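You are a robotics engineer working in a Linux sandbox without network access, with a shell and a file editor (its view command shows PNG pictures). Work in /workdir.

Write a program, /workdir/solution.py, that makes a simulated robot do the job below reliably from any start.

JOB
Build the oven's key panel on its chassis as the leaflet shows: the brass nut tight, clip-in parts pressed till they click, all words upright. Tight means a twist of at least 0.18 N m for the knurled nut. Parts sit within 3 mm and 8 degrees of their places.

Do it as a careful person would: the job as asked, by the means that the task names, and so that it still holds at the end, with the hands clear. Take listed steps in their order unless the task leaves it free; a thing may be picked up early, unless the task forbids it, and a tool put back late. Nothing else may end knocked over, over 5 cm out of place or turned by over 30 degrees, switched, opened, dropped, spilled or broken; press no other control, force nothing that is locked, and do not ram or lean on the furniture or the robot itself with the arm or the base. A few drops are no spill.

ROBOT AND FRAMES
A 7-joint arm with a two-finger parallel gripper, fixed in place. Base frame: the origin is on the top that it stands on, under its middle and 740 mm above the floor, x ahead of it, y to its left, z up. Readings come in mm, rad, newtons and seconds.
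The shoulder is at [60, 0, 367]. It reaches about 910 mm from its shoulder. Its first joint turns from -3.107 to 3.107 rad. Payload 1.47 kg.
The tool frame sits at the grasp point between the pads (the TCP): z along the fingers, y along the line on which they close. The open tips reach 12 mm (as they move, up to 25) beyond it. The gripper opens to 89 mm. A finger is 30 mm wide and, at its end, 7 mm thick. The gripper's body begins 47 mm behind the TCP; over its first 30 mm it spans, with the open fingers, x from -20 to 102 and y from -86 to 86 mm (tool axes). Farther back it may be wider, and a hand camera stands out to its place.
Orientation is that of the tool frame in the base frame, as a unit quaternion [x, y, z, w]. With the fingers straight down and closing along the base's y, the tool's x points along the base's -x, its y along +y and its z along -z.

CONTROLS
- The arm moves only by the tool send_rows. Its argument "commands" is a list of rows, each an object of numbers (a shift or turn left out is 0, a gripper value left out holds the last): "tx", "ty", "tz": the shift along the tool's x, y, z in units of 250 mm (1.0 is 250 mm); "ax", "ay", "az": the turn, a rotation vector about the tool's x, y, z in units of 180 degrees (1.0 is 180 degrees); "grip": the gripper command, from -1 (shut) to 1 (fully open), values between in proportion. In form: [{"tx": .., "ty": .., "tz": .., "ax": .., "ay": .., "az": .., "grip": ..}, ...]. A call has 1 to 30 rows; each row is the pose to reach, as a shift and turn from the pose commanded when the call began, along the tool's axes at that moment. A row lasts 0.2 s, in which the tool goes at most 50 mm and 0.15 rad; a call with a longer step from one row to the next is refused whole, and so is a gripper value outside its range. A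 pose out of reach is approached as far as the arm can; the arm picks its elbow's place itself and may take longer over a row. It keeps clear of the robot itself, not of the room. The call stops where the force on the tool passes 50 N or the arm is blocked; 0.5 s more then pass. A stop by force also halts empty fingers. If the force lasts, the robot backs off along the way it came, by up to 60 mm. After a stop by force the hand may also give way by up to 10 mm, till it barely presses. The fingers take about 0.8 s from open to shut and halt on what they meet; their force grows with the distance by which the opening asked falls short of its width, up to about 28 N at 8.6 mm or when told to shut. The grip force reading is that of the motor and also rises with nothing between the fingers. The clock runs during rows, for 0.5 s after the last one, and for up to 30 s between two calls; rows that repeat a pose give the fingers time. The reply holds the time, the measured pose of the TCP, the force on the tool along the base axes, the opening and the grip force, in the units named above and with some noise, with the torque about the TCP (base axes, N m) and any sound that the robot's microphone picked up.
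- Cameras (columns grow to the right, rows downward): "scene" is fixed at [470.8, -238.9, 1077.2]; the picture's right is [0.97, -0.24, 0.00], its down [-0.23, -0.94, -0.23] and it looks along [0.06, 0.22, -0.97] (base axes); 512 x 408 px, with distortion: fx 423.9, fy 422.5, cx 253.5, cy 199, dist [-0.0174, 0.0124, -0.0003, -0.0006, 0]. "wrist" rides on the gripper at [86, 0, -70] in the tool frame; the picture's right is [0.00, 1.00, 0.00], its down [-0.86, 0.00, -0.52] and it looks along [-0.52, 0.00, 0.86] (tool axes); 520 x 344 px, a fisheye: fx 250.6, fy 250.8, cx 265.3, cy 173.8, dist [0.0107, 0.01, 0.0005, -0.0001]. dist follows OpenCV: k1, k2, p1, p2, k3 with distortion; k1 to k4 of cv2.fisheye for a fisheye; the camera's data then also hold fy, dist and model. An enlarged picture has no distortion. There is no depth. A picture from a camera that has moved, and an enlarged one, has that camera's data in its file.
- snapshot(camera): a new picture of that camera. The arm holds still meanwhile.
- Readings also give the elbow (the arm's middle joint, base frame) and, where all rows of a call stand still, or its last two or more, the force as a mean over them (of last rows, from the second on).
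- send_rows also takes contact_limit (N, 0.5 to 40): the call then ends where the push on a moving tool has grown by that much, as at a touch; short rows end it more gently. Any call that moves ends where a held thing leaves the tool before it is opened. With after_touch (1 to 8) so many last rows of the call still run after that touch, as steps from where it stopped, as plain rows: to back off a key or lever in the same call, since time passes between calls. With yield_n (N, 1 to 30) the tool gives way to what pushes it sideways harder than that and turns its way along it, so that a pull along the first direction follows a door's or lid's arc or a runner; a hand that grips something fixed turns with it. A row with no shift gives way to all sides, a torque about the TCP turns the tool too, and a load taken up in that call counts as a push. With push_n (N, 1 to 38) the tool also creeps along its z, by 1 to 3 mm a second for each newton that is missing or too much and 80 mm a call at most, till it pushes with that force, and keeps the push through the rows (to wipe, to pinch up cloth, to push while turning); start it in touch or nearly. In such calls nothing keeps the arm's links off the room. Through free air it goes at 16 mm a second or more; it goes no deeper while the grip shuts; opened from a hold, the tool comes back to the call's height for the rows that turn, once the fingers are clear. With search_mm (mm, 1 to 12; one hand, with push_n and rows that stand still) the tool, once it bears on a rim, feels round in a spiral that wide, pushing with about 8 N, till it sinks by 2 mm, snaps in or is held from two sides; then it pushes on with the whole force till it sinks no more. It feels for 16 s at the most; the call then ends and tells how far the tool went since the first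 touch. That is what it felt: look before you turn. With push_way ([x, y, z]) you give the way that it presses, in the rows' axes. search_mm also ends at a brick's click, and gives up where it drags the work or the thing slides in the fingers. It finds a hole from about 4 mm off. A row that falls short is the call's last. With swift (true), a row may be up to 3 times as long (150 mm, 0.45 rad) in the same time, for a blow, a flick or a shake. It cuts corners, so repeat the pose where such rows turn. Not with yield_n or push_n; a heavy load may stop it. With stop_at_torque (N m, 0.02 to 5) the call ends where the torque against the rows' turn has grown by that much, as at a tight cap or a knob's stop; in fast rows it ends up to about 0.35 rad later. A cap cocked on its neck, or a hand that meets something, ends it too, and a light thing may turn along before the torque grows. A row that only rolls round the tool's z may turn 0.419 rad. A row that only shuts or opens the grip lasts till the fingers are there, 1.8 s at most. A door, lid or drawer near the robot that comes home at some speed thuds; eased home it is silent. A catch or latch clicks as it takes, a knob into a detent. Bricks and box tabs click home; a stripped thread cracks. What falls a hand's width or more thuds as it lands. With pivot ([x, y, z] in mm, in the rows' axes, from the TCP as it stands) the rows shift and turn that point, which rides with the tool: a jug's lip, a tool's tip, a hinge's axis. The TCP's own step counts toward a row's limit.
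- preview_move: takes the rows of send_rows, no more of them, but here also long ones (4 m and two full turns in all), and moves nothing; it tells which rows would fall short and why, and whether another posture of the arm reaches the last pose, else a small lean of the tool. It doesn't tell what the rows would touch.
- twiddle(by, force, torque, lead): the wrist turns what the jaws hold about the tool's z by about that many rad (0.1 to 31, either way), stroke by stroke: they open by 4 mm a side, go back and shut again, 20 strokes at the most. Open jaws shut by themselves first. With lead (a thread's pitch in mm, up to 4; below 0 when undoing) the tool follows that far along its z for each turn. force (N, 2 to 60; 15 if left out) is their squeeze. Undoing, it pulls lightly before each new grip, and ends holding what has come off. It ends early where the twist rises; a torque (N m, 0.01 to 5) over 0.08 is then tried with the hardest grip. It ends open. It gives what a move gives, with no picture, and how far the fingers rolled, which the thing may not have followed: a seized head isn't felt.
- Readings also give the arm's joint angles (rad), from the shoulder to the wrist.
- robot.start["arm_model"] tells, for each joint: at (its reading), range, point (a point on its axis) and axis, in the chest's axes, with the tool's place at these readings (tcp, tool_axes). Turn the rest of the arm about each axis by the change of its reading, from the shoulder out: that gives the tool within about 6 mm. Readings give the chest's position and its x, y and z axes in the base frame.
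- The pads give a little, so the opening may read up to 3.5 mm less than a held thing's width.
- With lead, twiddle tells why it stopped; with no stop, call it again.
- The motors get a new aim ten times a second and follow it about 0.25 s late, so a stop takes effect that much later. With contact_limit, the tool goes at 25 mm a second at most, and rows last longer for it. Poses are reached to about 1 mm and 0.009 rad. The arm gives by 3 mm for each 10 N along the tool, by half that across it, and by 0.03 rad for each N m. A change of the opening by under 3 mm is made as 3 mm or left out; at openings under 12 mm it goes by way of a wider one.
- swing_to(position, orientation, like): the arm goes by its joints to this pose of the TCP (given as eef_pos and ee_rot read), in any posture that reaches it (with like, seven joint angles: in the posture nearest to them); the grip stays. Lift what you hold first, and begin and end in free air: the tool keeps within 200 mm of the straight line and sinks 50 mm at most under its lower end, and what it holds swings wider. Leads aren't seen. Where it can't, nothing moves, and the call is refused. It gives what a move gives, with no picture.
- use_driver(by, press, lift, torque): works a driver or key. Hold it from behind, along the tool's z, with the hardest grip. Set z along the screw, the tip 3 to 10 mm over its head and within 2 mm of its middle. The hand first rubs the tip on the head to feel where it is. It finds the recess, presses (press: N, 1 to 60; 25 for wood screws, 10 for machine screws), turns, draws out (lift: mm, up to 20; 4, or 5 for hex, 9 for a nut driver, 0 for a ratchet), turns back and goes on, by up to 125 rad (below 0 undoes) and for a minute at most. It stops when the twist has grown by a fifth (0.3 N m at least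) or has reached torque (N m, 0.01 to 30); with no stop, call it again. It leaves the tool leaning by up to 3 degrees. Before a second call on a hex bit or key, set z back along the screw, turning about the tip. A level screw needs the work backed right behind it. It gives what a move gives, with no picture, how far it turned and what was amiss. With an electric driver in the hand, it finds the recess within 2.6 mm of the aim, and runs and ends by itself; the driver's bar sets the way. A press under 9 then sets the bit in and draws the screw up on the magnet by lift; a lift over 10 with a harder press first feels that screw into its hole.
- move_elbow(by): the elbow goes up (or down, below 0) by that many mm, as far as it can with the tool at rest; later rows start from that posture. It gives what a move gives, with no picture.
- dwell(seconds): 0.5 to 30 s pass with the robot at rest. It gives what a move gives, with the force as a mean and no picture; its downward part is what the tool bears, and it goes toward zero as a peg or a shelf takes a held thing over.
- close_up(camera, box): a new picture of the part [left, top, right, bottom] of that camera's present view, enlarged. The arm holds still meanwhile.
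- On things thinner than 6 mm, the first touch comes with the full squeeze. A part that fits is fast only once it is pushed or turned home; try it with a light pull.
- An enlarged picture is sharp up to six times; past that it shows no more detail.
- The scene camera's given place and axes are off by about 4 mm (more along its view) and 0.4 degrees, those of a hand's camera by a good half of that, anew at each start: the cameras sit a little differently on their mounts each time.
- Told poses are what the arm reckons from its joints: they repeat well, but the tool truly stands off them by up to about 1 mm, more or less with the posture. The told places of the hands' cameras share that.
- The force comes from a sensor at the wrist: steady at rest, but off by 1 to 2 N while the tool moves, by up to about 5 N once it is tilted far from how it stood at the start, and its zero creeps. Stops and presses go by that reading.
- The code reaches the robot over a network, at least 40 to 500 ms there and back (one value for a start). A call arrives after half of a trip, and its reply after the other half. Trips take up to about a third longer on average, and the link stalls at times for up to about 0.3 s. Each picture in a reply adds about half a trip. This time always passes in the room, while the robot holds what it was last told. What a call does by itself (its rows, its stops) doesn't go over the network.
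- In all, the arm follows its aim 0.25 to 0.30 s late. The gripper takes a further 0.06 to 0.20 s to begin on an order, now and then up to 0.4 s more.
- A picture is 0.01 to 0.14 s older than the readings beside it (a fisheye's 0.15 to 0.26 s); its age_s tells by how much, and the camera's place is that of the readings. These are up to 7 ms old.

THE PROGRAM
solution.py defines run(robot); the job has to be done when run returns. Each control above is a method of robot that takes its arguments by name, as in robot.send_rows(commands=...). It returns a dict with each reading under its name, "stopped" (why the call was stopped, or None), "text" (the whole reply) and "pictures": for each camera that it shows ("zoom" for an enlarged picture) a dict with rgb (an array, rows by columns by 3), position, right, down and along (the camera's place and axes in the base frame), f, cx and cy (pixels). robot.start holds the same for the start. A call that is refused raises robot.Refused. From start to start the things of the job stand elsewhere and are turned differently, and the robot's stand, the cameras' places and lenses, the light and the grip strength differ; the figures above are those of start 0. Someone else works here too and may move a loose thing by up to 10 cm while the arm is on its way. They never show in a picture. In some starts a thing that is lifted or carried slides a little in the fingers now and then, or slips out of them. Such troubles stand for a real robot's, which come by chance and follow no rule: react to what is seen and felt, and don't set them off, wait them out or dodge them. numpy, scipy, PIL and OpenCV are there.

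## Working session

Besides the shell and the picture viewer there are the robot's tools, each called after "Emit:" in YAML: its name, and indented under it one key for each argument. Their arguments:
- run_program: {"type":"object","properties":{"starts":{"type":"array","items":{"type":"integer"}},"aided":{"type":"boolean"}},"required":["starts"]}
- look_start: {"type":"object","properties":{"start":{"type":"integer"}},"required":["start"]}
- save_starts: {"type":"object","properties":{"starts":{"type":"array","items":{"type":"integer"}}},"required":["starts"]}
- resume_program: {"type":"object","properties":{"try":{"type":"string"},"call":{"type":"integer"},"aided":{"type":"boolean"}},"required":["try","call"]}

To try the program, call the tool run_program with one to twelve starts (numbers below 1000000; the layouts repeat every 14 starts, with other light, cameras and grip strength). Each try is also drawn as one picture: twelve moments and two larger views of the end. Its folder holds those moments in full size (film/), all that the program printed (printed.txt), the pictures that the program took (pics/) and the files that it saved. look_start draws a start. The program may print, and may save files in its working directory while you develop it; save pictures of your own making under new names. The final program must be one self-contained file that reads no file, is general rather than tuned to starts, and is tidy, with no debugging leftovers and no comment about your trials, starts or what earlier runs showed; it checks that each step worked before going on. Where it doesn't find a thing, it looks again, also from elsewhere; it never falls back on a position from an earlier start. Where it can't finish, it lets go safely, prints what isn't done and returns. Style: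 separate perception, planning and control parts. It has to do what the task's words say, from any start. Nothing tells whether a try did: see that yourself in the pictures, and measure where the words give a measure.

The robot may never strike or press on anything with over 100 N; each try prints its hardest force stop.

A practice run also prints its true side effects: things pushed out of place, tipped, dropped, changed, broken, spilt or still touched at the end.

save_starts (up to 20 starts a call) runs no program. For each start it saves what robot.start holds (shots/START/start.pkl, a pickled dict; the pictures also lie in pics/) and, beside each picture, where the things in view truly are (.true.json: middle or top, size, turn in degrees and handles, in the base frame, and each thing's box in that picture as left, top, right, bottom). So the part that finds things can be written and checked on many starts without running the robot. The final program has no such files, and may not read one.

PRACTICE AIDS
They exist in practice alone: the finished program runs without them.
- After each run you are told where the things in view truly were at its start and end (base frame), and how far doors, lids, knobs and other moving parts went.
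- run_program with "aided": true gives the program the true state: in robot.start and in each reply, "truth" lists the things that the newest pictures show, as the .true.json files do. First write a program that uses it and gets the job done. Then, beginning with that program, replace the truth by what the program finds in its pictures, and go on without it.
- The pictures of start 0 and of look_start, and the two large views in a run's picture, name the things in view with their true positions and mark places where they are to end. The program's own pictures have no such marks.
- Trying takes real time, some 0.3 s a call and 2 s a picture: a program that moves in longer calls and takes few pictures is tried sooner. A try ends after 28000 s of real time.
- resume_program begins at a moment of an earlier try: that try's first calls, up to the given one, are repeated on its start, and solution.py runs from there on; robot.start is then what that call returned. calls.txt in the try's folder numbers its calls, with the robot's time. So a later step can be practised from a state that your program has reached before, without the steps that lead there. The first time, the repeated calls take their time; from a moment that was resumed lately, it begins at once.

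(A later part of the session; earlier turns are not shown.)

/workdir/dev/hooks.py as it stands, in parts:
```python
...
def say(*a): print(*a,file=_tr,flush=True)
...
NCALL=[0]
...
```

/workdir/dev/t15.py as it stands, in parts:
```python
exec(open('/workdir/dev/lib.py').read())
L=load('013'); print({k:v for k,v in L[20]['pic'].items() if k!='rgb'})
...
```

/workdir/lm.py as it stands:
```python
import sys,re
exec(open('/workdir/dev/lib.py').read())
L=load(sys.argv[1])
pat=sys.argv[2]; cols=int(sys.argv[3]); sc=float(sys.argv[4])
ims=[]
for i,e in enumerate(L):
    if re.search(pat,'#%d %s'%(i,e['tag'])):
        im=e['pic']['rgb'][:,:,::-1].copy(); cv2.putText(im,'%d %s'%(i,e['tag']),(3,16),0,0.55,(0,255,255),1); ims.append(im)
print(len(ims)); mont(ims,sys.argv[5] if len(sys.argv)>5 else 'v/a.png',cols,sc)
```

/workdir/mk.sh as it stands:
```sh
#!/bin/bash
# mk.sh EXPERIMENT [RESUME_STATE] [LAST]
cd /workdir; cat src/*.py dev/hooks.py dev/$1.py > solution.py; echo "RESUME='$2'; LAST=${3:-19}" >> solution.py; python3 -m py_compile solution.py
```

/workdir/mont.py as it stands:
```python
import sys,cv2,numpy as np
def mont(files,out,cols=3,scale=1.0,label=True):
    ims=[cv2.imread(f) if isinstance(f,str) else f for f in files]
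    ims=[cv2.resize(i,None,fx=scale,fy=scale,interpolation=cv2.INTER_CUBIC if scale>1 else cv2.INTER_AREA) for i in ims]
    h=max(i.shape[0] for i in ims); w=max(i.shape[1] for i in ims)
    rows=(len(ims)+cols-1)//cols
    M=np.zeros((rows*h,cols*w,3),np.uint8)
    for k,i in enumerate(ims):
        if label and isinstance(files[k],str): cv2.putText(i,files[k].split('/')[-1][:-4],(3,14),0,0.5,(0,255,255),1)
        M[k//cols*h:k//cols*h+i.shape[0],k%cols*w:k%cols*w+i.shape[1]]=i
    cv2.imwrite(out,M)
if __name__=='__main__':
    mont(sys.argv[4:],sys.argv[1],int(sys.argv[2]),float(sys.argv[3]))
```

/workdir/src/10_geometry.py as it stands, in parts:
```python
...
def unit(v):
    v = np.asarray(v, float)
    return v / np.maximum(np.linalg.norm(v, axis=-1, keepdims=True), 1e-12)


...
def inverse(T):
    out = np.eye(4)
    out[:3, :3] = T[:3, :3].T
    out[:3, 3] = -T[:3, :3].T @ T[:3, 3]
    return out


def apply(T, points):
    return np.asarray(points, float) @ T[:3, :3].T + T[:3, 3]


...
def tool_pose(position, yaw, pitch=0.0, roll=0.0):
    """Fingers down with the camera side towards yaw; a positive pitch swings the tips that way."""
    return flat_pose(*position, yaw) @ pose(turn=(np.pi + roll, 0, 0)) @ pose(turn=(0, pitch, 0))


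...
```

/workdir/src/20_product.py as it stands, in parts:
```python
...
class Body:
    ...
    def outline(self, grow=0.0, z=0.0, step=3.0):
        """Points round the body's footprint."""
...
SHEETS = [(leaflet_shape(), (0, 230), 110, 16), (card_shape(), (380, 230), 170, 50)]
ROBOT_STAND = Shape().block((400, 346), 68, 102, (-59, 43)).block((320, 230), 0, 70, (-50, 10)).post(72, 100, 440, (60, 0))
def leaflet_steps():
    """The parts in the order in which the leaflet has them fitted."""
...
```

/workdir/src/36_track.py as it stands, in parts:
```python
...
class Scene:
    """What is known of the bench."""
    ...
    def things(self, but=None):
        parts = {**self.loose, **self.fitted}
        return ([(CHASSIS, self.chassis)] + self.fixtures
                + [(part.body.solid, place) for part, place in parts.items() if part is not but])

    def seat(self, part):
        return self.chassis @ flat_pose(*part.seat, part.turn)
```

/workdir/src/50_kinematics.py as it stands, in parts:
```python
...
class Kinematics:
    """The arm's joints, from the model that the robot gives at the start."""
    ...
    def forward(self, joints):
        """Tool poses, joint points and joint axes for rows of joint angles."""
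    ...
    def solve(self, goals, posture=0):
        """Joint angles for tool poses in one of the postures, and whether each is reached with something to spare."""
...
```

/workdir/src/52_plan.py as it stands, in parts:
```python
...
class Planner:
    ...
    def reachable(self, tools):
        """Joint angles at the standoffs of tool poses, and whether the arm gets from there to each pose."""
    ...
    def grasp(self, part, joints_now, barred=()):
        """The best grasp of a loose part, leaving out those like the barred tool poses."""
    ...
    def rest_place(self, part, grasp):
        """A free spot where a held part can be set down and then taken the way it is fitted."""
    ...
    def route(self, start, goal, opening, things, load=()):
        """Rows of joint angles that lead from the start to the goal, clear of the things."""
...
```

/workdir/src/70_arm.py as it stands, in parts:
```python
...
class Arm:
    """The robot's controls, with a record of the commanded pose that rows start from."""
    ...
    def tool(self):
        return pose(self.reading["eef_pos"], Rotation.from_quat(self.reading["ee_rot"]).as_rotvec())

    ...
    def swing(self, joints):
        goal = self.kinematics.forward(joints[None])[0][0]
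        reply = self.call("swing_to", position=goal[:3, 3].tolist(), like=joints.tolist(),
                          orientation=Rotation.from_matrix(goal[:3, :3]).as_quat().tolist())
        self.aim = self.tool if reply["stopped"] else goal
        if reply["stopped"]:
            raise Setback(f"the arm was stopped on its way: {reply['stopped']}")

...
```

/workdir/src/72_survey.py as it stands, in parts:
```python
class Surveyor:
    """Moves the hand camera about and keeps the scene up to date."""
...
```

View /workdir/v/a.png

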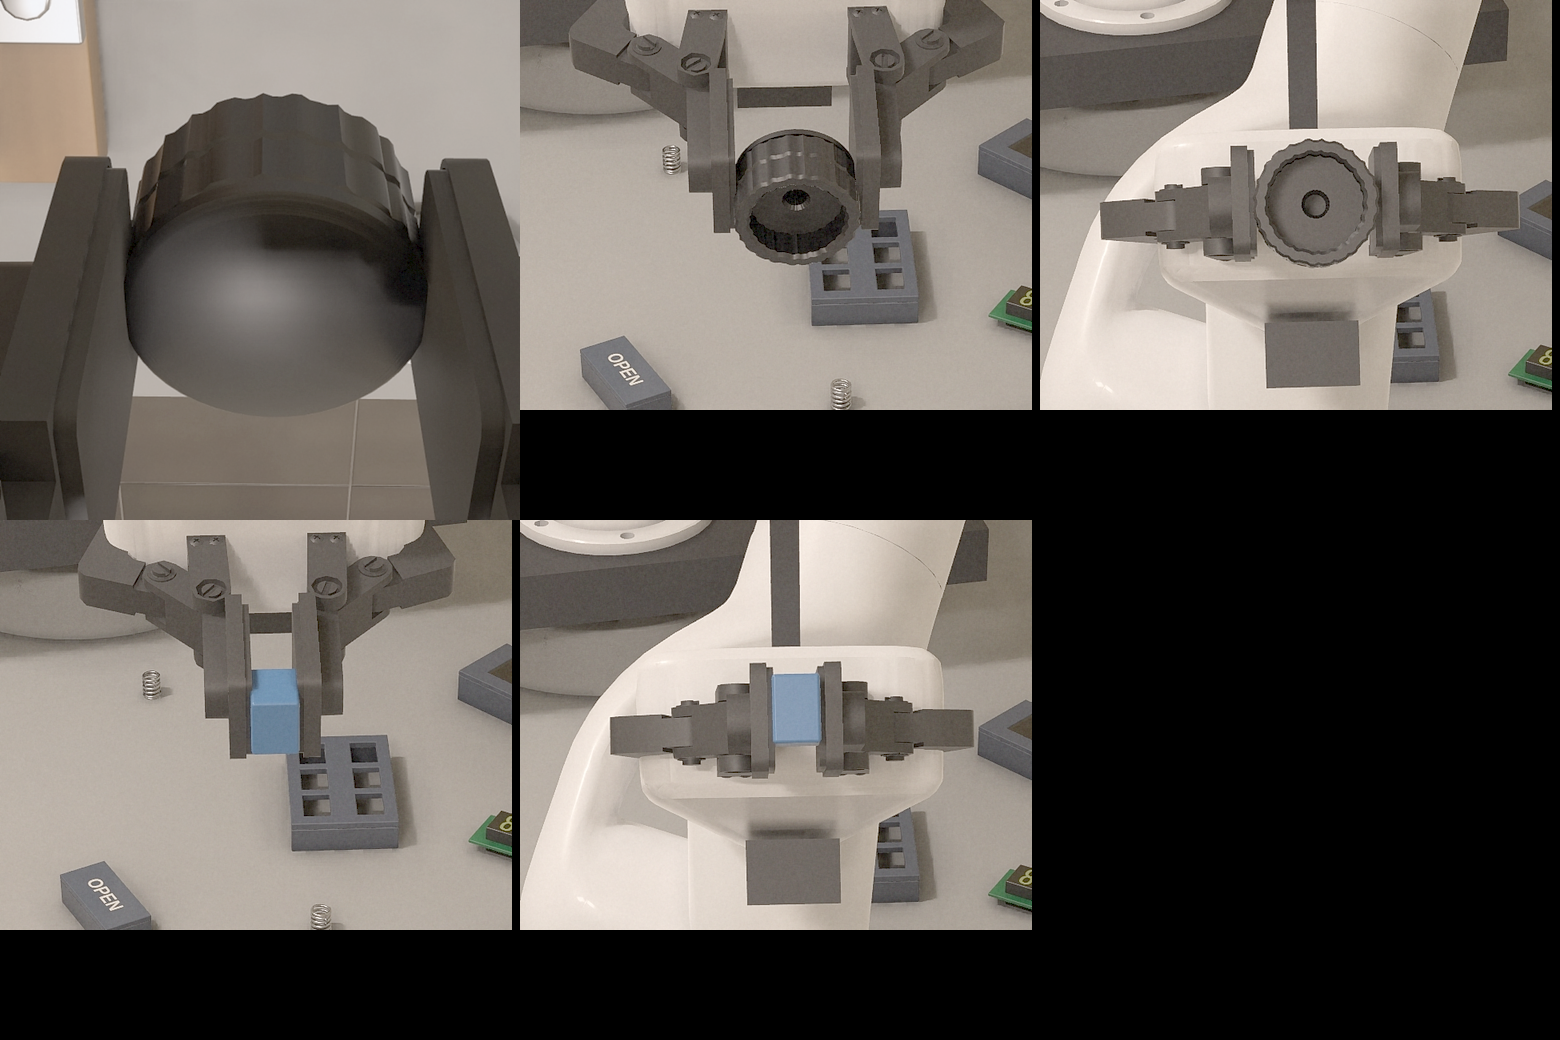

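View /workdir/runs/014_start26/film.png

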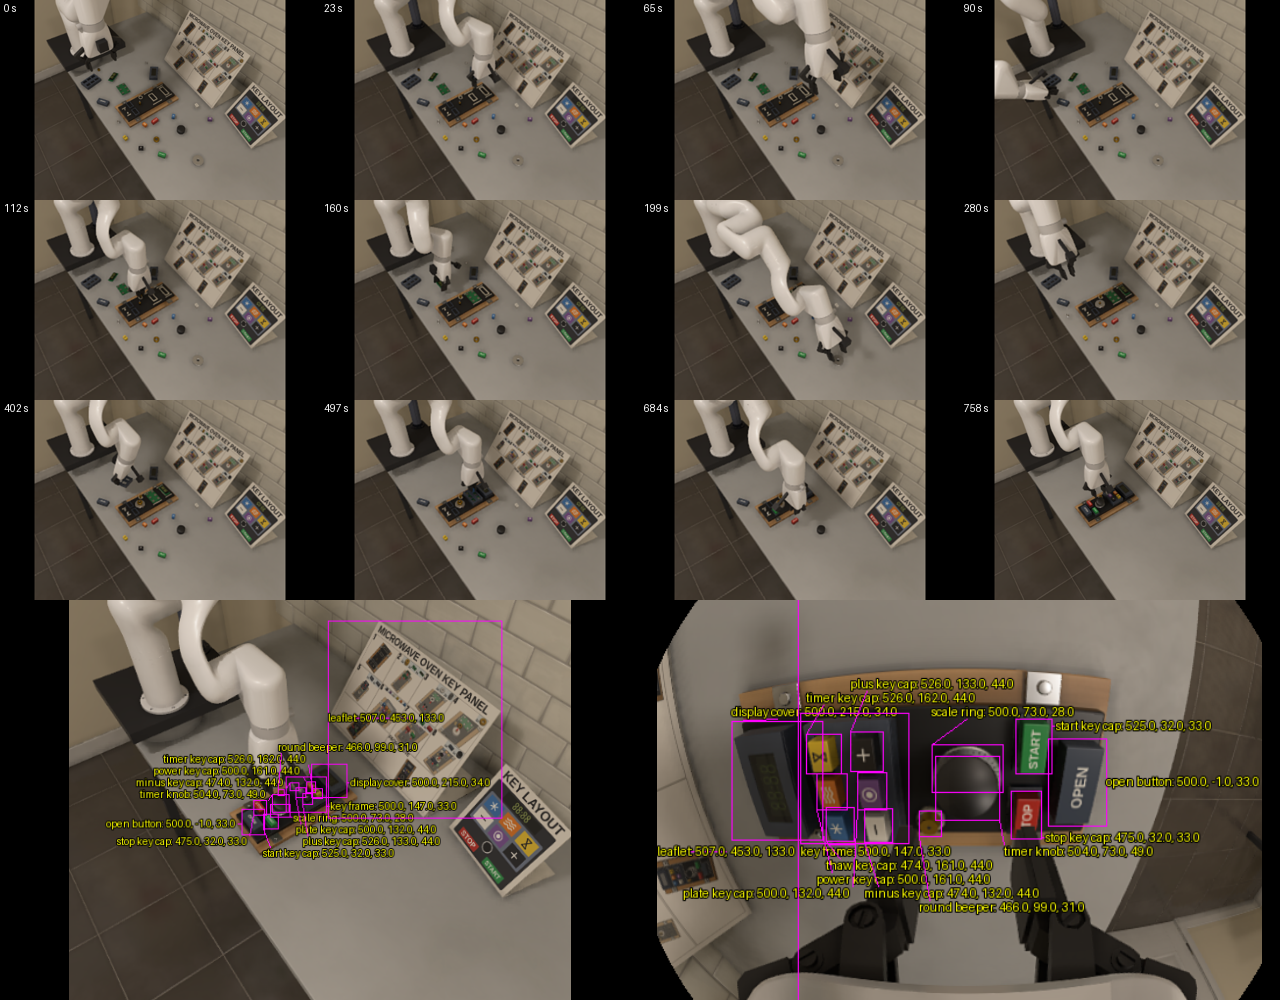

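```bash
cd /workdir; cat > dev/t16.py <<'E'
exec(open('/workdir/dev/lib.py').read())
import re,os
for s in (15,16,18,20,27):
    run='runs/014_start%d'%s; tr=open(run+'/trace.txt').read()
    name=re.findall(r'SETBACK (.*) swing_to',tr)[-1]
    parts=leaflet_steps(); P={p.name:p for p in parts}; k=[p.name for p in parts].index(name)
    d=pickle.load(open(run+'/state%d.pkl'%k,'rb'))
    kin=Kinematics(d['start']); sc=Scene(d['chassis'],d['table'],list(zip([ROBOT_STAND]+[s[0] for s in SHEETS],d['fix'])),{P[k]:T for k,T in d['loose'].items()},{P[k]:T for k,T in d['fitted'].items()})
    pl=Planner(kin,sc); line=[l for l in tr.split('\n') if l.startswith('grasp')][-1]; print(s,line)
    j=np.array(re.findall(r'\[(.*)\]',line)[0].split(),float)
    g=pl.grasp(P[name],j); print('  replanned',g.joints,g.direct, 'tool z',g.tool[:3,2],'x',g.tool[:3,0])
    goalT=(sc.seat(P[name]) if g.direct else pl.rest_place(P[name],g))@g.hold
    gj=pl.reachable([goalT])[0][0]
    load=apply(inverse(g.hold),P[name].body.outline(0.0,0.0,8.0))
    way=pl.route(g.joints,gj,g.widths[0],sc.things(P[name]),load)
    for w in way: print('   ',w,kin.forward(w[None])[0][0][:3,3])
print(kin.limits.T, kin.points)
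E
python3 dev/t16.py; grep -h '^grasp' runs/014_start*/trace.txt | awk '{print}' | grep -E ' (2\.[89][0-9]?|3\.[0-9]+) ' | head -0
```

```text
15 grasp key frame direct False cost 13.3 open 68 [-0.66  0.56  1.04  2.65  2.5  -0.65 -2.22]
  replanned [-0.72  0.25  1.07  2.71  2.5  -0.38 -2.28] True tool z [-0.  0. -1.] x [ 1.    0.08 -0.  ]
    [0.36 0.23 0.   2.43 0.   0.48 0.35] [454.69 147.3  126.3 ]
16 grasp switch board direct False cost 12.5 open 57 [-0.63  0.47  1.26  2.72  2.5  -0.5  -1.68]
  replanned [ 0.76 -0.1   0.    3.02 -0.    0.22  0.99] True tool z [ 0.  0. -1.] x [ 0.97 -0.23  0.  ]
    [ 0.22  0.31  0.    2.32 -0.    0.52  0.22] [500.6   97.35 124.56]
18 grasp switch board direct True cost 0.4 open 57 [-0.07  0.3   0.93  2.63  2.5  -0.41 -0.65]
  replanned [ 0.11  0.87  0.95  2.18  2.5  -0.95  0.93] False tool z [-0.35 -0.24 -0.91] x [-0.75 -0.51  0.42]
    [ 0.87  0.55  0.34  2.32  2.5  -0.77 -0.07] [232.77 172.33  97.21]
20 grasp right spring direct False cost 12.5 open 21 [-0.78  0.42  1.25  2.77  2.5  -0.52 -2.06]
  replanned [-0.78  0.42  1.25  2.77  2.5  -0.52 -2.06] False tool z [-0.21  0.   -0.98] x [ 0.98  0.   -0.21]
    [0.43 0.27 0.   2.43 0.15 0.64 0.31] [393.47 167.9  102.82]
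27 grasp right spring direct False cost 12.5 open 21 [-0.92  0.39  1.2   2.77  2.5  -0.53 -2.25]
  replanned [-0.92  0.39  1.2   2.77  2.5  -0.53 -2.25] False tool z [-0.21  0.   -0.98] x [ 0.98  0.   -0.21]
    [0.03 0.3  0.   2.38 0.01 0.67 0.02] [442.33  12.43 102.83]
[[-3.05 -2.02 -3.05 -0.05 -3.05 -1.66 -3.05]
 [ 3.05  2.06  3.05  3.16  3.05  3.11  3.05]] [[  60.     0.1  367. ]
 [  60.     0.1  367. ]
 [   5.    64.   647.6]
 [  41.3   29.2  662.7]
 [ 275.8 -203.7  543.9]
 [ 275.8 -203.7  543.9]
 [ 329.2 -257.5  446.8]]
```

```bash
cd /workdir; cat > dev/resume.py <<'E'
def restore(robot,path):
    parts=leaflet_steps(); P={p.name:p for p in parts}
    d=pickle.load(open(path,'rb')); now=robot.start; robot.start=d['start']; START[0]=d['start']; arm=Arm(robot); arm.reading=now; arm.aim=arm.tool; arm.correction=d['corr']; NCALL[0]=d['n']
    sv=Surveyor(arm,parts); sv.scene=Scene(d['chassis'],d['table'],list(zip([ROBOT_STAND]+[s[0] for s in SHEETS],d['fix'])),{P[k]:T for k,T in d['loose'].items()},{P[k]:T for k,T in d['fitted'].items()}); sv.planner=Planner(arm.kinematics,sv.scene)
    return arm,sv,P
START=[None]
E
cat > dev/e8.py <<'E'
exec(open('/workdir/dev/resume.py').read())
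def run(robot):
    arm,sv,P=restore(robot,'/workdir/runs/014_start18/state1.pkl')
    kin=arm.kinematics; j0=arm.joints; say('joints',j0,arm.reading['elbow'])
    goal=kin.solve(sv.scene.seat(P['switch board'])@tool_pose((0,0,102),0))[0][0]
    up=kin.solve(sv.scene.seat(P['switch board'])@tool_pose((0,0,250),0))[0][0]
    def attempt(tag,j):
        try: arm.swing(j); say('OK',tag,j,arm.joints); return True
        except Setback as e: say('NO',tag,j,kin.forward(j[None])[0][0][:3,3],e); return False
    for s in np.linspace(0,1,9):
        T=kin.forward((j0+(goal-j0)*s)[None])[0][0]; say(s,T[:3,3],T[:3,2])
    for tag,j in [('goal',goal),('up',up)]+[('share%.2f'%s,j0+(goal-j0)*s) for s in (0.9,0.75,0.6,0.5,0.4,0.25,0.1)]:
        if attempt(tag,j): break
    for k in range(3):
        j0=arm.joints
        if np.abs(j0-goal).max()<0.05: break
        for tag,j in [('goal',goal),('up',up)]+[('share%.2f'%s,j0+(goal-j0)*s) for s in (0.9,0.75,0.6,0.5,0.4,0.25,0.1)]:
            if attempt(tag,j): break
    print(open('trace.txt').read())
E
./mk.sh e8
```

```text
(no output)
```

Emit:
resume_program:
  try: "014_start18"
  call: 85

```text
start 18: the program ran to its end; ended at 131 s after 16 calls; force stops 0; side effects: kp board is still touched; picture: runs/015_start18/film.png
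truly, at the start (base frame, mm): scale ring middle [305.0, -63.0, 4.0], turned -76.0 degrees; coil spring middle [408.0, 120.0, 7.0], turned 35.0 degrees; coil spring middle [277.0, -158.0, 7.0], turned -96.0 degrees; display board middle [323.0, 122.0, 8.0], turned -83.0 degrees; display cover middle [375.0, 16.0, 10.0], turned 179.0 degrees; switch board middle [177.0, 184.0, 6.0], turned -130.0 degrees; key frame middle [220.0, 39.0, 9.0], turned 97.0 degrees; thaw key cap middle [771.0, 2.0, 8.0], turned 77.0 degrees; power key cap middle [772.0, 57.0, 8.0], turned -110.0 degrees; timer key cap middle [847.0, 3.0, 8.0], turned -72.0 degrees; minus key cap middle [741.0, 163.0, 8.0], turned -131.0 degrees; plate key cap middle [800.0, -138.0, 8.0], turned -73.0 degrees; plus key cap middle [673.0, -152.0, 8.0], turned -141.0 degrees; round beeper middle [599.0, -62.0, 7.0], turned -109.0 degrees; knurled nut middle [583.0, 196.0, 5.0], turned -146.0 degrees; timer knob middle [680.0, -38.0, 11.0], turned 68.0 degrees
truly, at the end (base frame, mm): scale ring middle [305.0, -63.0, 4.0], turned -76.0 degrees; coil spring middle [277.0, -158.0, 7.0], turned -96.0 degrees; display board middle [323.0, 122.0, 8.0], turned -83.0 degrees; display cover middle [375.0, 16.0, 10.0], turned 179.0 degrees; switch board middle [501.0, 47.0, 107.0], turned 0.0 degrees; key frame middle [220.0, 39.0, 9.0], turned 97.0 degrees; thaw key cap middle [771.0, 2.0, 8.0], turned 77.0 degrees; power key cap middle [772.0, 57.0, 8.0], turned -110.0 degrees; timer key cap middle [847.0, 3.0, 8.0], turned -72.0 degrees; minus key cap middle [741.0, 163.0, 8.0], turned -131.0 degrees; plate key cap middle [800.0, -138.0, 8.0], turned -73.0 degrees; plus key cap middle [673.0, -152.0,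 8.0], turned -141.0 degrees; round beeper middle [466.0, -1.0, 31.0], turned -124.0 degrees; knurled nut middle [583.0, 196.0, 5.0], turned -146.0 degrees; timer knob middle [680.0, -38.0, 11.0], turned 68.0 degrees; stop key cap middle [629.0, -150.0, 9.0], turned 104.0 degrees
  0.33 -0.92]
0.75 [498.77 145.01 125.23] [ 0.14  0.28 -0.95]
0.875 [501.86 104.53 124.5 ] [ 0.06  0.17 -0.98]
1.0 [500.35  46.42 126.04] [-0.  0. -1.]
NO goal [0.1  0.28 0.   2.35 0.   0.51 0.1 ] [500.35  46.42 126.04] swing_to was refused: it found no way there; nothing moved
NO up [ 0.1  -0.03  0.    2.23  0.    0.94  0.1 ] [500.44  46.23 274.04] swing_to was refused: it found no way there; nothing moved
NO share0.90 [0.07 0.29 0.11 2.38 0.25 0.42 0.04] [501.83  94.31 124.46] swing_to was refused: it found no way there; nothing moved
NO share0.75 [ 0.03  0.29  0.27  2.42  0.61  0.27 -0.06] [498.77 145.01 125.23] swing_to was refused: it found no way there; nothing moved
NO share0.60 [-0.02  0.3   0.43  2.47  0.97  0.13 -0.16] [484.54 171.62 123.32] swing_to was refused: it found no way there; nothing moved
NO share0.50 [-0.05  0.3   0.54  2.49  1.22  0.03 -0.22] [466.07 178.15 119.01] swing_to was refused: it found no way there; nothing moved
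NO share0.40 [-0.08  0.31  0.65  2.52  1.46 -0.06 -0.29] [438.86 177.79 112.8 ] swing_to was refused: it found no way there; nothing moved
 66 swing_to  t=126.7 p=[380.2, 168.4, 103.4] F=[0.3, 0.6, 0.7] T=[-0.09, 0.07, -0.01] o=46.9 g=27  
OK share0.25 [-0.12  0.31  0.81  2.57  1.82 -0.21 -0.39] [-0.14  0.32  0.83  2.57  1.81 -0.21 -0.38]
NO goal [0.1  0.28 0.   2.35 0.   0.51 0.1 ] [500.35  46.42 126.04] swing_to was refused: it found no way there; nothing moved
NO up [ 0.1  -0.03  0.    2.23  0.    0.94  0.1 ] [500.44  46.23 274.04] swing_to was refused: it found no way there; nothing moved
NO share0.90 [0.08 0.29 0.08 2.37 0.18 0.44 0.06] [501.72  83.46 124.41] swing_to was refused: it found no way there; nothing moved
NO share0.75 [ 0.04  0.29  0.21  2.4   0.46  0.33 -0.02] [501.24 127.13 124.67] swing_to was refused: it found no way there; nothing moved
NO share0.60 [ 0.01  0.3   0.33  2.44  0.73  0.22 -0.09] [495.8  156.55 124.9 ] swing_to was refused: it found no way there; nothing moved
NO share0.50 [-0.02  0.3   0.41  2.46  0.91  0.15 -0.14] [488.23 168.83 123.8 ] swing_to was refused: it found no way there; nothing moved
 73 swing_to  t=128.6 p=[476.9, 175.9, 121.7] F=[0.5, 0.9, 0.7] T=[-0.16, 0.1, -0.02] o=46.9 g=28  
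OK share0.40 [-0.04  0.3   0.5   2.48  1.09  0.08 -0.18] [-0.04  0.3   0.5   2.48  1.11  0.07 -0.21]
 74 swing_to  t=130.7 p=[500.4, 46.0, 125.9] F=[0.2, -0.3, 0.2] T=[0.04, 0.04, -0.01] o=46.9 g=28  
OK goal [0.1  0.28 0.   2.35 0.   0.51 0.1 ] [ 0.13  0.28 -0.03  2.35  0.02  0.51  0.09]
```

```bash
cd /workdir; head -11 runs/015_start18/trace.txt; cat > /tmp/a.py <<'E'
exec(open('/workdir/dev/lib.py').read())
d=pickle.load(open('runs/014_start18/state1.pkl','rb')); kin=Kinematics(d['start'])
import re
j=None
for l in open('runs/015_start18/trace.txt'):
    v=[np.array(x.split(),float) for x in re.findall(r'\[([-0-9. ]+)\]',l)]
    if l.startswith('joints'): j=v[0]
    if l[:2] in('OK','NO'):
        path=np.linspace(j,v[0],21); T=kin.forward(path)[0]
        from scipy.spatial.transform import Slerp
        R=Rotation.from_matrix(T[:,:3,:3]); S=Slerp([0,1],R[[0,-1]])(np.linspace(0,1,21))
        tilt=np.degrees(np.arccos(-T[:,2,2]))
        P=T[:,:3,3]; dd=unit(P[-1]-P[0]); off=np.linalg.norm(np.cross(P-P[0],dd),axis=1)
        print(l[:13],'tilt %.0f %.0f %.0f'%(tilt[0],tilt.max(),tilt[-1]),'dev %.1f'%np.degrees((S.inv()*R).magnitude().max()),'off %.0f'%off.max(),'sink %.0f'%(min(P[0,2],P[-1,2])-P[:,2].min()))
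        if l[:2]=='OK': j=v[1]
E
python3 /tmp/a.py
```

```text
joints [-0.2   0.33  1.08  2.64  2.43 -0.45 -0.55] [184.0, 22.1, 637.1]
0.0 [240.5  143.17 105.74] [-0. -0. -1.]
0.125 [316.03 156.23 100.07] [ 0.13  0.1  -0.99]
0.25 [380.33 168.41 103.35] [ 0.22  0.19 -0.96]
0.375 [430.59 176.84 111.11] [ 0.26  0.27 -0.93]
0.5 [466.07 178.15 119.01] [ 0.25  0.32 -0.91]
0.625 [487.93 168.69 124.  ] [ 0.2   0.33 -0.92]
0.75 [498.77 145.01 125.23] [ 0.14  0.28 -0.95]
0.875 [501.86 104.53 124.5 ] [ 0.06  0.17 -0.98]
1.0 [500.35  46.42 126.04] [-0.  0. -1.]
NO goal [0.1  0.28 0.   2.35 0.   0.51 0.1 ] [500.35  46.42 126.04] swing_to was refused: it found no way there; nothing moved
NO goal [0.1  tilt 1 24 0 dev 24.0 off 113 sink 6
NO up [ 0.1   tilt 1 33 0 dev 33.5 off 171 sink 1
NO share0.90  tilt 1 24 8 dev 19.3 off 76 sink 6
NO share0.75  tilt 1 24 18 dev 13.1 off 34 sink 6
NO share0.60  tilt 1 24 23 dev 8.1 off 16 sink 6
NO share0.50  tilt 1 24 24 dev 5.4 off 13 sink 6
NO share0.40  tilt 1 23 23 dev 3.4 off 9 sink 6
OK share0.25  tilt 1 17 17 dev 1.2 off 5 sink 4
NO goal [0.1  tilt 17 24 0 dev 14.0 off 78 sink 0
NO up [ 0.1   tilt 17 30 0 dev 21.6 off 119 sink 0
NO share0.90  tilt 17 24 6 dev 11.4 off 63 sink 0
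NO share0.75  tilt 17 24 15 dev 7.8 off 38 sink 0
NO share0.60  tilt 17 24 20 dev 4.9 off 19 sink 0
NO share0.50  tilt 17 24 22 dev 3.4 off 11 sink 0
OK share0.40  tilt 17 24 24 dev 2.2 off 5 sink 0
OK goal [0.1  tilt 24 24 0 dev 5.2 off 17 sink 0
```

```bash
cd /workdir; for s in 15 20 27; do echo START $s; grep -v -E '^ *[0-9]+ (swing_to|send_rows|dwell|close_up|snapshot)|^==|>> (ease|open)' runs/014_start$s/trace.txt | cut -c1-150; done; python3 lm.py 014_start27 'spring' 4 0.8
```

```text
START 15
corr [0.5  1.3  4.16] [ 0.19 -0.09 -0.09] chassis [450.74 113.83  24.  ] [ 0.11 -0.01  0.05]
missing []
grasp beeper direct True cost 0.8 open 24 [ 0.75 -0.12  0.    3.    0.    0.26 -0.3 ]
  sight q 0.49 True [0.21 0.24] -0.0
  shut q 0.23 True [-0.07  0.14 -0.06] [-0.06  0.1  -0.1 ]
  hand 0.63 0.63 [ 0.06  0.04 -0.4 ] [-0.02  0.35  0.  ]
  hand 0.76 0.63 [-0.94  0.02 -1.6 ] [-0.04  0.2   0.  ]
  base 0.70 0.09 [ 0.31  0.12 -0.03]
  >> touch [-0.36  0.03  1.36] [ 0.02  0.34 -0.06] [-0.1 -0.1  0.4] []
  >> push 12 [-0.32  0.13  0.96] [ 0.02  0.23 -0.06] [-4.01 -1.35 11.92] []
  >> push 20 [-0.32  0.07 -0.04] [-0.09  0.23 -0.06] [-6.76 -2.04 18.83] ['snap']
  done 0.61 0.77 [-0.24  0.18  0.07] [ 0.12 -0.35  0.  ] ['snap']
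grasp switch board direct False cost 14.7 open 57 [ 1.02  0.12  0.    2.67 -0.02  0.7  -0.02]
  sight q 0.63 True [-0.31 -1.44] -0.0
  shut q 0.54 True [-0.08  0.17  0.21] [-0.01  0.08 -0.17]
grasp switch board direct True cost 0.2 open 57 [ 0.83  0.1   0.    2.76 -0.    0.29  0.83]
  sight q 0.71 True [1.63 0.17] 0.1
  shut q 0.63 True [ 0.43  0.23 -0.35] [ 0.   -0.23 -0.07]
  hand 0.74 0.80 [ 0.27 -0.19 -0.08] [-0.07 -0.09  0.02]
  hand 0.74 0.80 [ 0.24 -0.19 -0.11] [-0.07 -0.07  0.02]
  base 0.85 0.16 [ 0.01 -0.13  0.  ]
  >> touch [ 0.41 -0.08  3.46] [-0.19  0.08  0.  ] [-0.1  0.   0.3] []
  >> push 12 [-0.44  0.02 -0.04] [ 0.04 -0.04  0.  ] [-3.85 -1.41 10.18] ['snap']
  done 0.79 1.00 [0.52 0.27 0.59] [-0.13 -0.2   0.07] ['snap']
grasp display board direct True cost 4.0 open 31.6 [ 0.48  0.08  0.    2.77 -0.    0.29  1.5 ]
  sight q 0.80 True [ 0.68 -0.01] 0.1
  shut q 0.54 True [-0.02  0.37  0.03] [ 0.1  -0.06  0.34]
  hand 0.64 0.76 [0.35 0.15 0.24] [-0.05  0.01 -0.1 ]
  hand 0.63 0.76 [0.46 0.12 0.37] [-0.02 -0.05 -0.06]
  base 0.80 0.08 [-0.17  0.32  0.04]
  >> touch [ 0.41 -0.11  3.  ] [-0.05  0.04  0.16] [ 0.  -0.5  0.2] []
  >> push 12 [ 0.51 -0.12  1.4 ] [-0.28  0.04  0.16] [-3.85 -2.69 11.23] []
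  >> push 20 [ 0.21 -0.22  0.3 ] [-0.28  0.04  0.16] [-6.99 -4.43 18.74] ['snap']
  done 0.84 1.00 [0.75 0.1  0.7 ] [-0.56 -0.47 -0.26] ['snap']
grasp scale ring direct True cost 0.4 open 56 [0.08 0.84 0.   1.48 0.   0.82 1.39]
  sight q 0.51 True [ 0.19 -0.01] -0.0
  shut q 0.51 True [-0.18  0.1   0.21] [0.   0.   0.21]
  hand 0.56 0.83 [0.32 0.13 0.56] [-0.02  0.29  0.  ]
  hand 0.65 0.83 [1.19 0.14 1.47] [-0.03 -0.48 -0.  ]
  base 0.78 0.20 [ 0.11 -0.12 -0.02]
  >> touch [0.3  0.35 0.25] [-0.22 -0.18  0.05] [0.3 0.1 0.3] []
  >> push 8 [0.3  0.35 0.25] [-0.22 -0.18  0.05] [-2.59 -0.62  7.76] []
  done 0.81 0.57 [-0.23  0.18  0.63] [-0.09 -0.05 -0.  ] []
grasp left spring direct True cost 0.6 open 21 [ 0.09 -0.    0.    2.86 -0.    0.29  0.35]
  sight q 0.39 True [ 1.1  -0.03] 0.0
  shut q 0.08 True [-4.76  0.31 -0.19] [-0.11  0.11  0.11]
  hand 0.45 0.58 [0.05 0.38 0.1 ] [-0.01  0.03 -0.  ]
  hand 0.68 0.54 [-8.03 -0.35 -2.42] [-0.02  2.18  0.  ]
  base 0.72 0.15 [-0.03 -0.52  0.01]
  >> touch [-0.23 -0.35  8.  ] [0.09 0.12 0.02] [ 0.1 -0.3  0.3] []
  >> push 8 [ 1.07 -0.21  7.5 ] [-0.02  0.12  0.14] [-1.57 -0.76  7.46] []
  done 0.30 1.00 [ 0.03 -0.16  7.64] [ 0.42 -0.23 -0.  ] []
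grasp right spring direct False cost 14.0 open 21 [-0.    0.33  0.    2.35 -0.44  0.51 -1.18]
  sight q 0.35 True [0.18 0.02] -0.0
  shut q -0.09 True [-4.23  1.1  -0.16] [-0.    0.14 -0.  ]
grasp right spring direct True cost 0.2 open 21 [-0.02  0.52  0.    2.04  0.    0.59 -0.28]
  sight q 0.57 True [-4.25  1.04] -0.0
  shut q 0.28 True [0.41 0.13 0.01] [-0.03  0.23 -0.06]
  hand 0.51 0.60 [-0.03  0.15 -0.04] [-0.01  0.21  0.  ]
  hand 0.57 0.64 [-4.65  0.36 -3.25] [-0.05 11.06  0.01]
  base 0.73 0.12 [-0.11 -0.25  0.11]
  >> touch [-0.18 -0.13 -0.03] [ 0.05 -0.21 -0.  ] [0.1 0.  0.8] []
  >> push 8 [ 0.02 -0.13 -0.03] [ 0.05 -0.21 -0.  ] [-2.69  0.01  7.93] []
  done 0.67 0.81 [ 0.14  0.   -0.11] [ 0.13  0.02 -0.  ] []
grasp knurled nut direct False cost 12.9 open 35.5 [ 0.35  1.    0.    1.37 -0.11  0.34  0.18]
  sight q 0.46 True [ 0.35 -1.18] -0.0
  shut q 0.27 True [ 0.47  0.2  -0.08] [-0.03 -0.07  0.04]
grasp knurled nut direct True cost 0.6 open 35.5 [0.39 0.63 0.   1.85 0.   0.66 0.65]
  sight q 0.45 True [-0.72  0.39] -0.0
  shut q 0.42 True [ 0.   -0.2   0.23] [ 0.11 -0.01  0.06]
  hand 0.66 0.82 [ 0.07 -0.25  0.39] [ 0.04  0.41 -0.  ]
  hand 0.68 0.82 [ 0.69 -0.26  1.07] [ 0.02  0.27 -0.  ]
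  base 0.69 0.09 [ 0.15 -0.14  0.02]
  >> touch [0.26 0.03 9.05] [0.16 0.29 0.13] [-0.2  0.1  0.7] []
  >> push [-0.29  0.33  7.35] [0.16 0.17 0.13] [-0.84  0.05  1.76] []
195 twiddle   t=380.4 p=[451.1, 74.5, 60.7] F=[0.09, -0.18, 0.51] T=[0.03, -0.02, 0.0] o=38.4 g=0 {'by': 31.0, 'force': 15, 'torque': 0.25, 'lead': 1.
  >> twiddle [-0.07  1.09  2.45] [   1.07   -1.01 -168.73] [ 0.09 -0.18  0.51] []
['chest position: [-0.1, 0.1, 367.0]', 'chest axes: [[1.0, 0.0, 0.0], [0.0, 1.0, 0.0], [0.0, 0.0, 1.0]]', 'fingers rolled: 19.024', 'strokes: 7'] {'st
  done 0.33 0.57 [1.08 0.53 0.72] [-0.14  0.19  0.  ] []
grasp key frame direct True cost 2.3 open 68 [-0.73  0.25  1.07  2.71  2.5  -0.38  0.86]
  sight q 0.07 True [-0.21  8.55] -0.7
grasp key frame direct False cost 13.3 open 68 [-0.66  0.56  1.04  2.65  2.5  -0.65 -2.22]
  sight q 0.77 True [ 1.22 -0.1 ] 0.1
  shut q 0.66 True [1.05 0.19 0.12] [ 0.04 -0.06  0.18]
SETBACK key frame swing_to was refused: it found no way there; nothing moved
START 20
corr [ 2.5  -0.58  3.9 ] [-0.04  0.03  0.08] chassis [500.95 112.88  24.  ] [ 0.04 -0.16 -0.01]
missing []
grasp beeper direct True cost 0.6 open 24 [-0.23  0.13  0.    2.67 -0.    0.34  1.34]
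  sight q 0.55 True [-1.46 -0.52] -0.0
  shut q 0.51 True [ 0.27 -0.32 -0.36] [-0.08 -0.08  0.08]
  hand 0.72 0.62 [-0.34 -0.6  -0.22] [ 0.05  0.22 -0.  ]
  hand 0.80 0.62 [-0.86 -0.58 -0.76] [ 0.06  0.36 -0.  ]
  base 0.68 0.09 [-0.26  0.17  0.01]
  >> touch [-0.49 -0.1   1.26] [-0.04 -0.17  0.25] [-0.4 -0.3  0.9] []
  >> push 12 [-0.46 -0.06  1.07] [-0.15 -0.28  0.25] [-4.32 -1.17 11.55] []
  >> push 20 [-0.56 -0.16 -0.23] [-0.15 -0.28  0.25] [-7.34 -1.94 18.88] ['snap']
  done 0.72 0.73 [-0.22 -0.24 -0.4 ] [ 0.05 -0.43  0.  ] ['snap']
grasp switch board direct True cost 0.4 open 57 [ 0.67  0.05  0.    2.82 -0.    0.27  1.08]
  sight q 0.75 True [-0.96 -0.82] 0.0
  shut q 0.67 True [1.13 0.13 0.05] [-0.09  0.14 -0.06]
  hand 0.67 0.81 [ 0.71 -0.54  0.7 ] [-0.08  0.29 -0.1 ]
  hand 0.71 0.80 [ 1.08 -0.51  1.15] [-0.14  0.1  -0.05]
  base 0.85 0.17 [-0.1  -0.11 -0.  ]
  >> touch [-0.09 -0.07  1.67] [-0.04  0.21  0.16] [-0.1  0.   1.1] []
  >> push 12 [-0.09 -0.02  1.17] [ 0.08 -0.25  0.04] [-4.28 -1.51 10.69] []
  >> push 20 [-0.19 -0.02  0.17] [ 0.08 -0.25  0.04] [-8.29 -3.13 19.03] ['snap']
  done 0.86 1.00 [0.54 0.16 0.34] [-0.12 -0.2   0.04] ['snap']
grasp display board direct True cost 2.1 open 34 [ 0.62  0.46  0.    2.16 -0.    0.53 -2.48]
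  sight q 0.84 True [-0.86 -2.3 ] -0.3
  shut q 0.38 True [ 0.26 -0.28  0.13] [-0.11  0.   -0.08]
  hand 0.66 0.75 [ 0.01 -0.81 -0.  ] [ 0.09 -0.39 -0.02]
  hand 0.67 0.75 [-0.21 -0.64 -0.52] [-0.01  1.3   0.31]
  base 0.79 0.08 [-0.27 -0.22  0.02]
  >> touch [-0.42 -0.2   2.8 ] [-0.19 -0.11  0.2 ] [-0.6 -0.3  0. ] []
  >> push 12 [-0.86  0.    0.  ] [-0.19  0.    0.2 ] [-5.79 -2.7  10.93] ['snap']
  done 0.82 1.00 [0.45 0.42 0.24] [ 0.41  0.01 -0.17] ['snap']
grasp scale ring direct True cost 0.3 open 56 [-0.05  0.58  0.    1.95 -0.    0.61  0.47]
  sight q 0.65 True [-1.82 -0.57] -0.0
  shut q 0.44 True [0.15 0.09 0.41] [0.06 0.22 0.27]
  hand 0.64 0.84 [-0.08  0.36  0.58] [0.   0.06 0.  ]
  hand 0.72 0.84 [0.78 0.33 1.47] [ 0.02 -0.79  0.  ]
  base 0.83 0.21 [-0.14 -0.02  0.02]
  >> touch [-0.14 -0.14  0.69] [ 0.01 -0.17 -0.09] [-0.2  0.   0.5] []
  >> push 8 [ 0.09 -0.05  0.59] [-0.15 -0.19 -0.09] [-3.16 -0.63  7.71] []
  done 0.84 0.55 [-0.06  0.35  0.77] [-0.1  -0.02  0.  ] []
grasp left spring direct True cost 0.3 open 21 [ 0.17 -0.09  0.    2.96 -0.    0.27  2.  ]
  sight q 0.53 True [-0.02 -1.76] 0.0
  shut q 0.36 True [ 0.57 -0.19 -0.09] [-0.09 -0.07 -0.05]
  hand 0.52 0.60 [ 0.12 -0.19 -0.1 ] [-0.   -0.27 -0.  ]
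  hand 0.58 0.62 [-4.82 -0.19 -4.1 ] [ 0.01  4.19 -0.  ]
  base 0.77 0.14 [-0.03 -0.22 -0.03]
  >> touch [0.22 0.29 9.06] [-0.08  0.09  0.28] [-0.1 -0.2  0.2] []
  >> push 8 [ 0.12  0.29 -0.04] [-0.08  0.09  0.28] [-2.78 -0.13  5.89] []
  done 0.71 0.81 [ 0.09 -0.19 -0.06] [ 0.22  0.18 -0.  ] []
grasp right spring direct False cost 12.5 open 21 [-0.78  0.42  1.25  2.77  2.5  -0.52 -2.06]
  sight q 0.52 True [-1.25 -1.15] 0.0
  shut q -0.12 True [0.61 0.58 0.84] [-0.24 -0.05 -0.09]
SETBACK right spring swing_to was refused: it found no way there; nothing moved
START 27
corr [-0.45  0.29  0.06] [-0.08 -0.    0.  ] chassis [549.91  62.23  24.  ] [ 0.03 -0.02 -0.11]
missing []
grasp beeper direct True cost 0.1 open 24 [ 0.08  0.7   0.    1.72 -0.    0.73  0.08]
  sight q 0.49 True [-1.06 -0.44] 0.0
  shut q 0.39 True [-0.3   0.1  -0.16] [-0.    0.11  0.  ]
  hand 0.74 0.62 [-0.02 -0.27 -0.26] [-0.02  0.31  0.  ]
  hand 0.80 0.62 [-0.59 -0.28 -0.96] [-0.02  0.14  0.  ]
  base 0.68 0.09 [-0.33 -0.19 -0.03]
  >> touch [-0.02  0.25  0.99] [ 0.07  0.13 -0.1 ] [ 0.  -0.2  0.6] []
  >> push 12 [0.12 0.19 0.69] [-0.05  0.01 -0.1 ] [-5.12 -0.65 11.73] []
  >> push 20 [-0.08  0.09 -0.41] [-0.05  0.01 -0.1 ] [-8.76 -0.9  19.07] ['snap']
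  done 0.71 0.73 [-0.14  0.2  -0.42] [ 0.09 -0.39  0.  ] ['snap']
grasp switch board direct True cost 0.4 open 57 [-0.26  0.42  0.    2.24  0.    0.49 -0.75]
  sight q 0.80 True [-0.68 -0.36] 0.1
  shut q 0.72 True [-0.35  0.23  0.35] [0.22 0.06 0.04]
  hand 0.74 0.80 [ 0.02 -0.15  0.28] [ 0.12  0.18 -0.06]
  hand 0.77 0.80 [-0.63 -0.13  0.06] [ 0.14 -0.26 -0.09]
  base 0.83 0.15 [-0.38 -0.25 -0.09]
  >> touch [ 0.5  -0.37  1.55] [ 0.01 -0.15 -0.07] [0.  0.1 0.7] []
  >> push 12 [ 0.5  -0.32  1.25] [-0.1  -0.15 -0.07] [-5.26 -0.94 11.16] []
  >> push 20 [0.1  0.03 0.15] [-0.22 -0.15 -0.07] [-9.17 -1.79 18.97] ['snap']
  done 0.84 1.00 [0.57 0.31 0.39] [-0.05 -0.16 -0.02] ['snap']
grasp display board direct True cost 0.3 open 38 [ 0.51  0.21  0.    2.58 -0.    0.36 -0.31]
  sight q 0.85 True [-0.32 -1.1 ] 0.2
  shut q 0.52 True [0.07 0.25 0.23] [-0.09  0.21 -0.26]
  hand 0.74 0.76 [ 0.33 -0.05  0.08] [0.1  0.58 0.05]
  hand 0.71 0.76 [0.82 0.01 0.57] [0.15 0.14 0.17]
  base 0.70 0.08 [-0.75  0.09  0.02]
  >> touch [ 0.43 -0.23  1.31] [ 0.05 -0.12  0.08] [-0.3 -0.3  0.8] []
  >> push 12 [0.48 0.02 0.81] [ 0.17 -0.24  0.08] [-4.65 -1.73 11.36] []
  >> push 20 [ 0.27 -0.13 -0.19] [ 0.05 -0.47  0.08] [-8.32 -3.08 18.77] ['snap']
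  done 0.82 1.00 [1.02 0.05 0.24] [ 0.45  0.14 -0.04] ['snap']
grasp scale ring direct True cost 0.4 open 56 [-0.18  0.9   0.    1.36 -0.    0.87  0.87]
  sight q 0.69 True [-0.71  0.51] -0.0
  shut q 0.54 True [ 0.08 -0.03  0.41] [-0.04  0.16  0.1 ]
  hand 0.60 0.83 [-0.11 -0.28  0.72] [-0.04  0.07 -0.  ]
  hand 0.72 0.83 [ 0.9  -0.28  1.79] [-0.05 -0.93 -0.  ]
  base 0.83 0.20 [-0.88 -0.13 -0.1 ]
  >> touch [0.44 0.51 0.74] [ 0.09  0.16 -0.04] [0.5 1.1 0.4] []
  >> push 8 [0.67 0.55 0.63] [ 0.18  0.09 -0.2 ] [-2.3   1.79  7.57] []
  done 0.84 0.56 [-0.11  1.07  0.8 ] [-0.07 -0.05  0.  ] []
grasp left spring direct True cost 0.2 open 21 [ 0.15  0.19  0.    2.59 -0.    0.37  1.2 ]
  sight q 0.55 True [-0.92 -0.11] -0.0
  shut q 0.36 True [0.28 0.34 0.11] [ 0.07  0.36 -0.1 ]
  hand 0.51 0.58 [0.05 0.17 0.04] [-0.03 -0.11 -0.  ]
  hand 0.74 0.57 [-6.37  0.   -5.93] [-0.05  7.32  0.  ]
  base 0.74 0.14 [-0.26  0.24 -0.06]
  >> touch [0.24 0.22 3.95] [-0.17 -0.22  0.2 ] [0.3 0.2 0.4] []
  >> push 8 [1.11 0.35 3.15] [-0.28 -0.1   0.19] [-1.86  0.58  6.87] []
  done 0.22 1.00 [ 0.21 -0.34  3.25] [ 0.23  0.05 -0.  ] []
grasp right spring direct False cost 12.5 open 21 [-0.92  0.39  1.2   2.77  2.5  -0.53 -2.25]
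  sight q 0.52 True [-0.28 -0.89] -0.0
  shut q 0.15 True [0.97 0.41 0.44] [ 0.22  0.07 -0.14]
SETBACK right spring swing_to was refused: it found no way there; nothing moved
6
```

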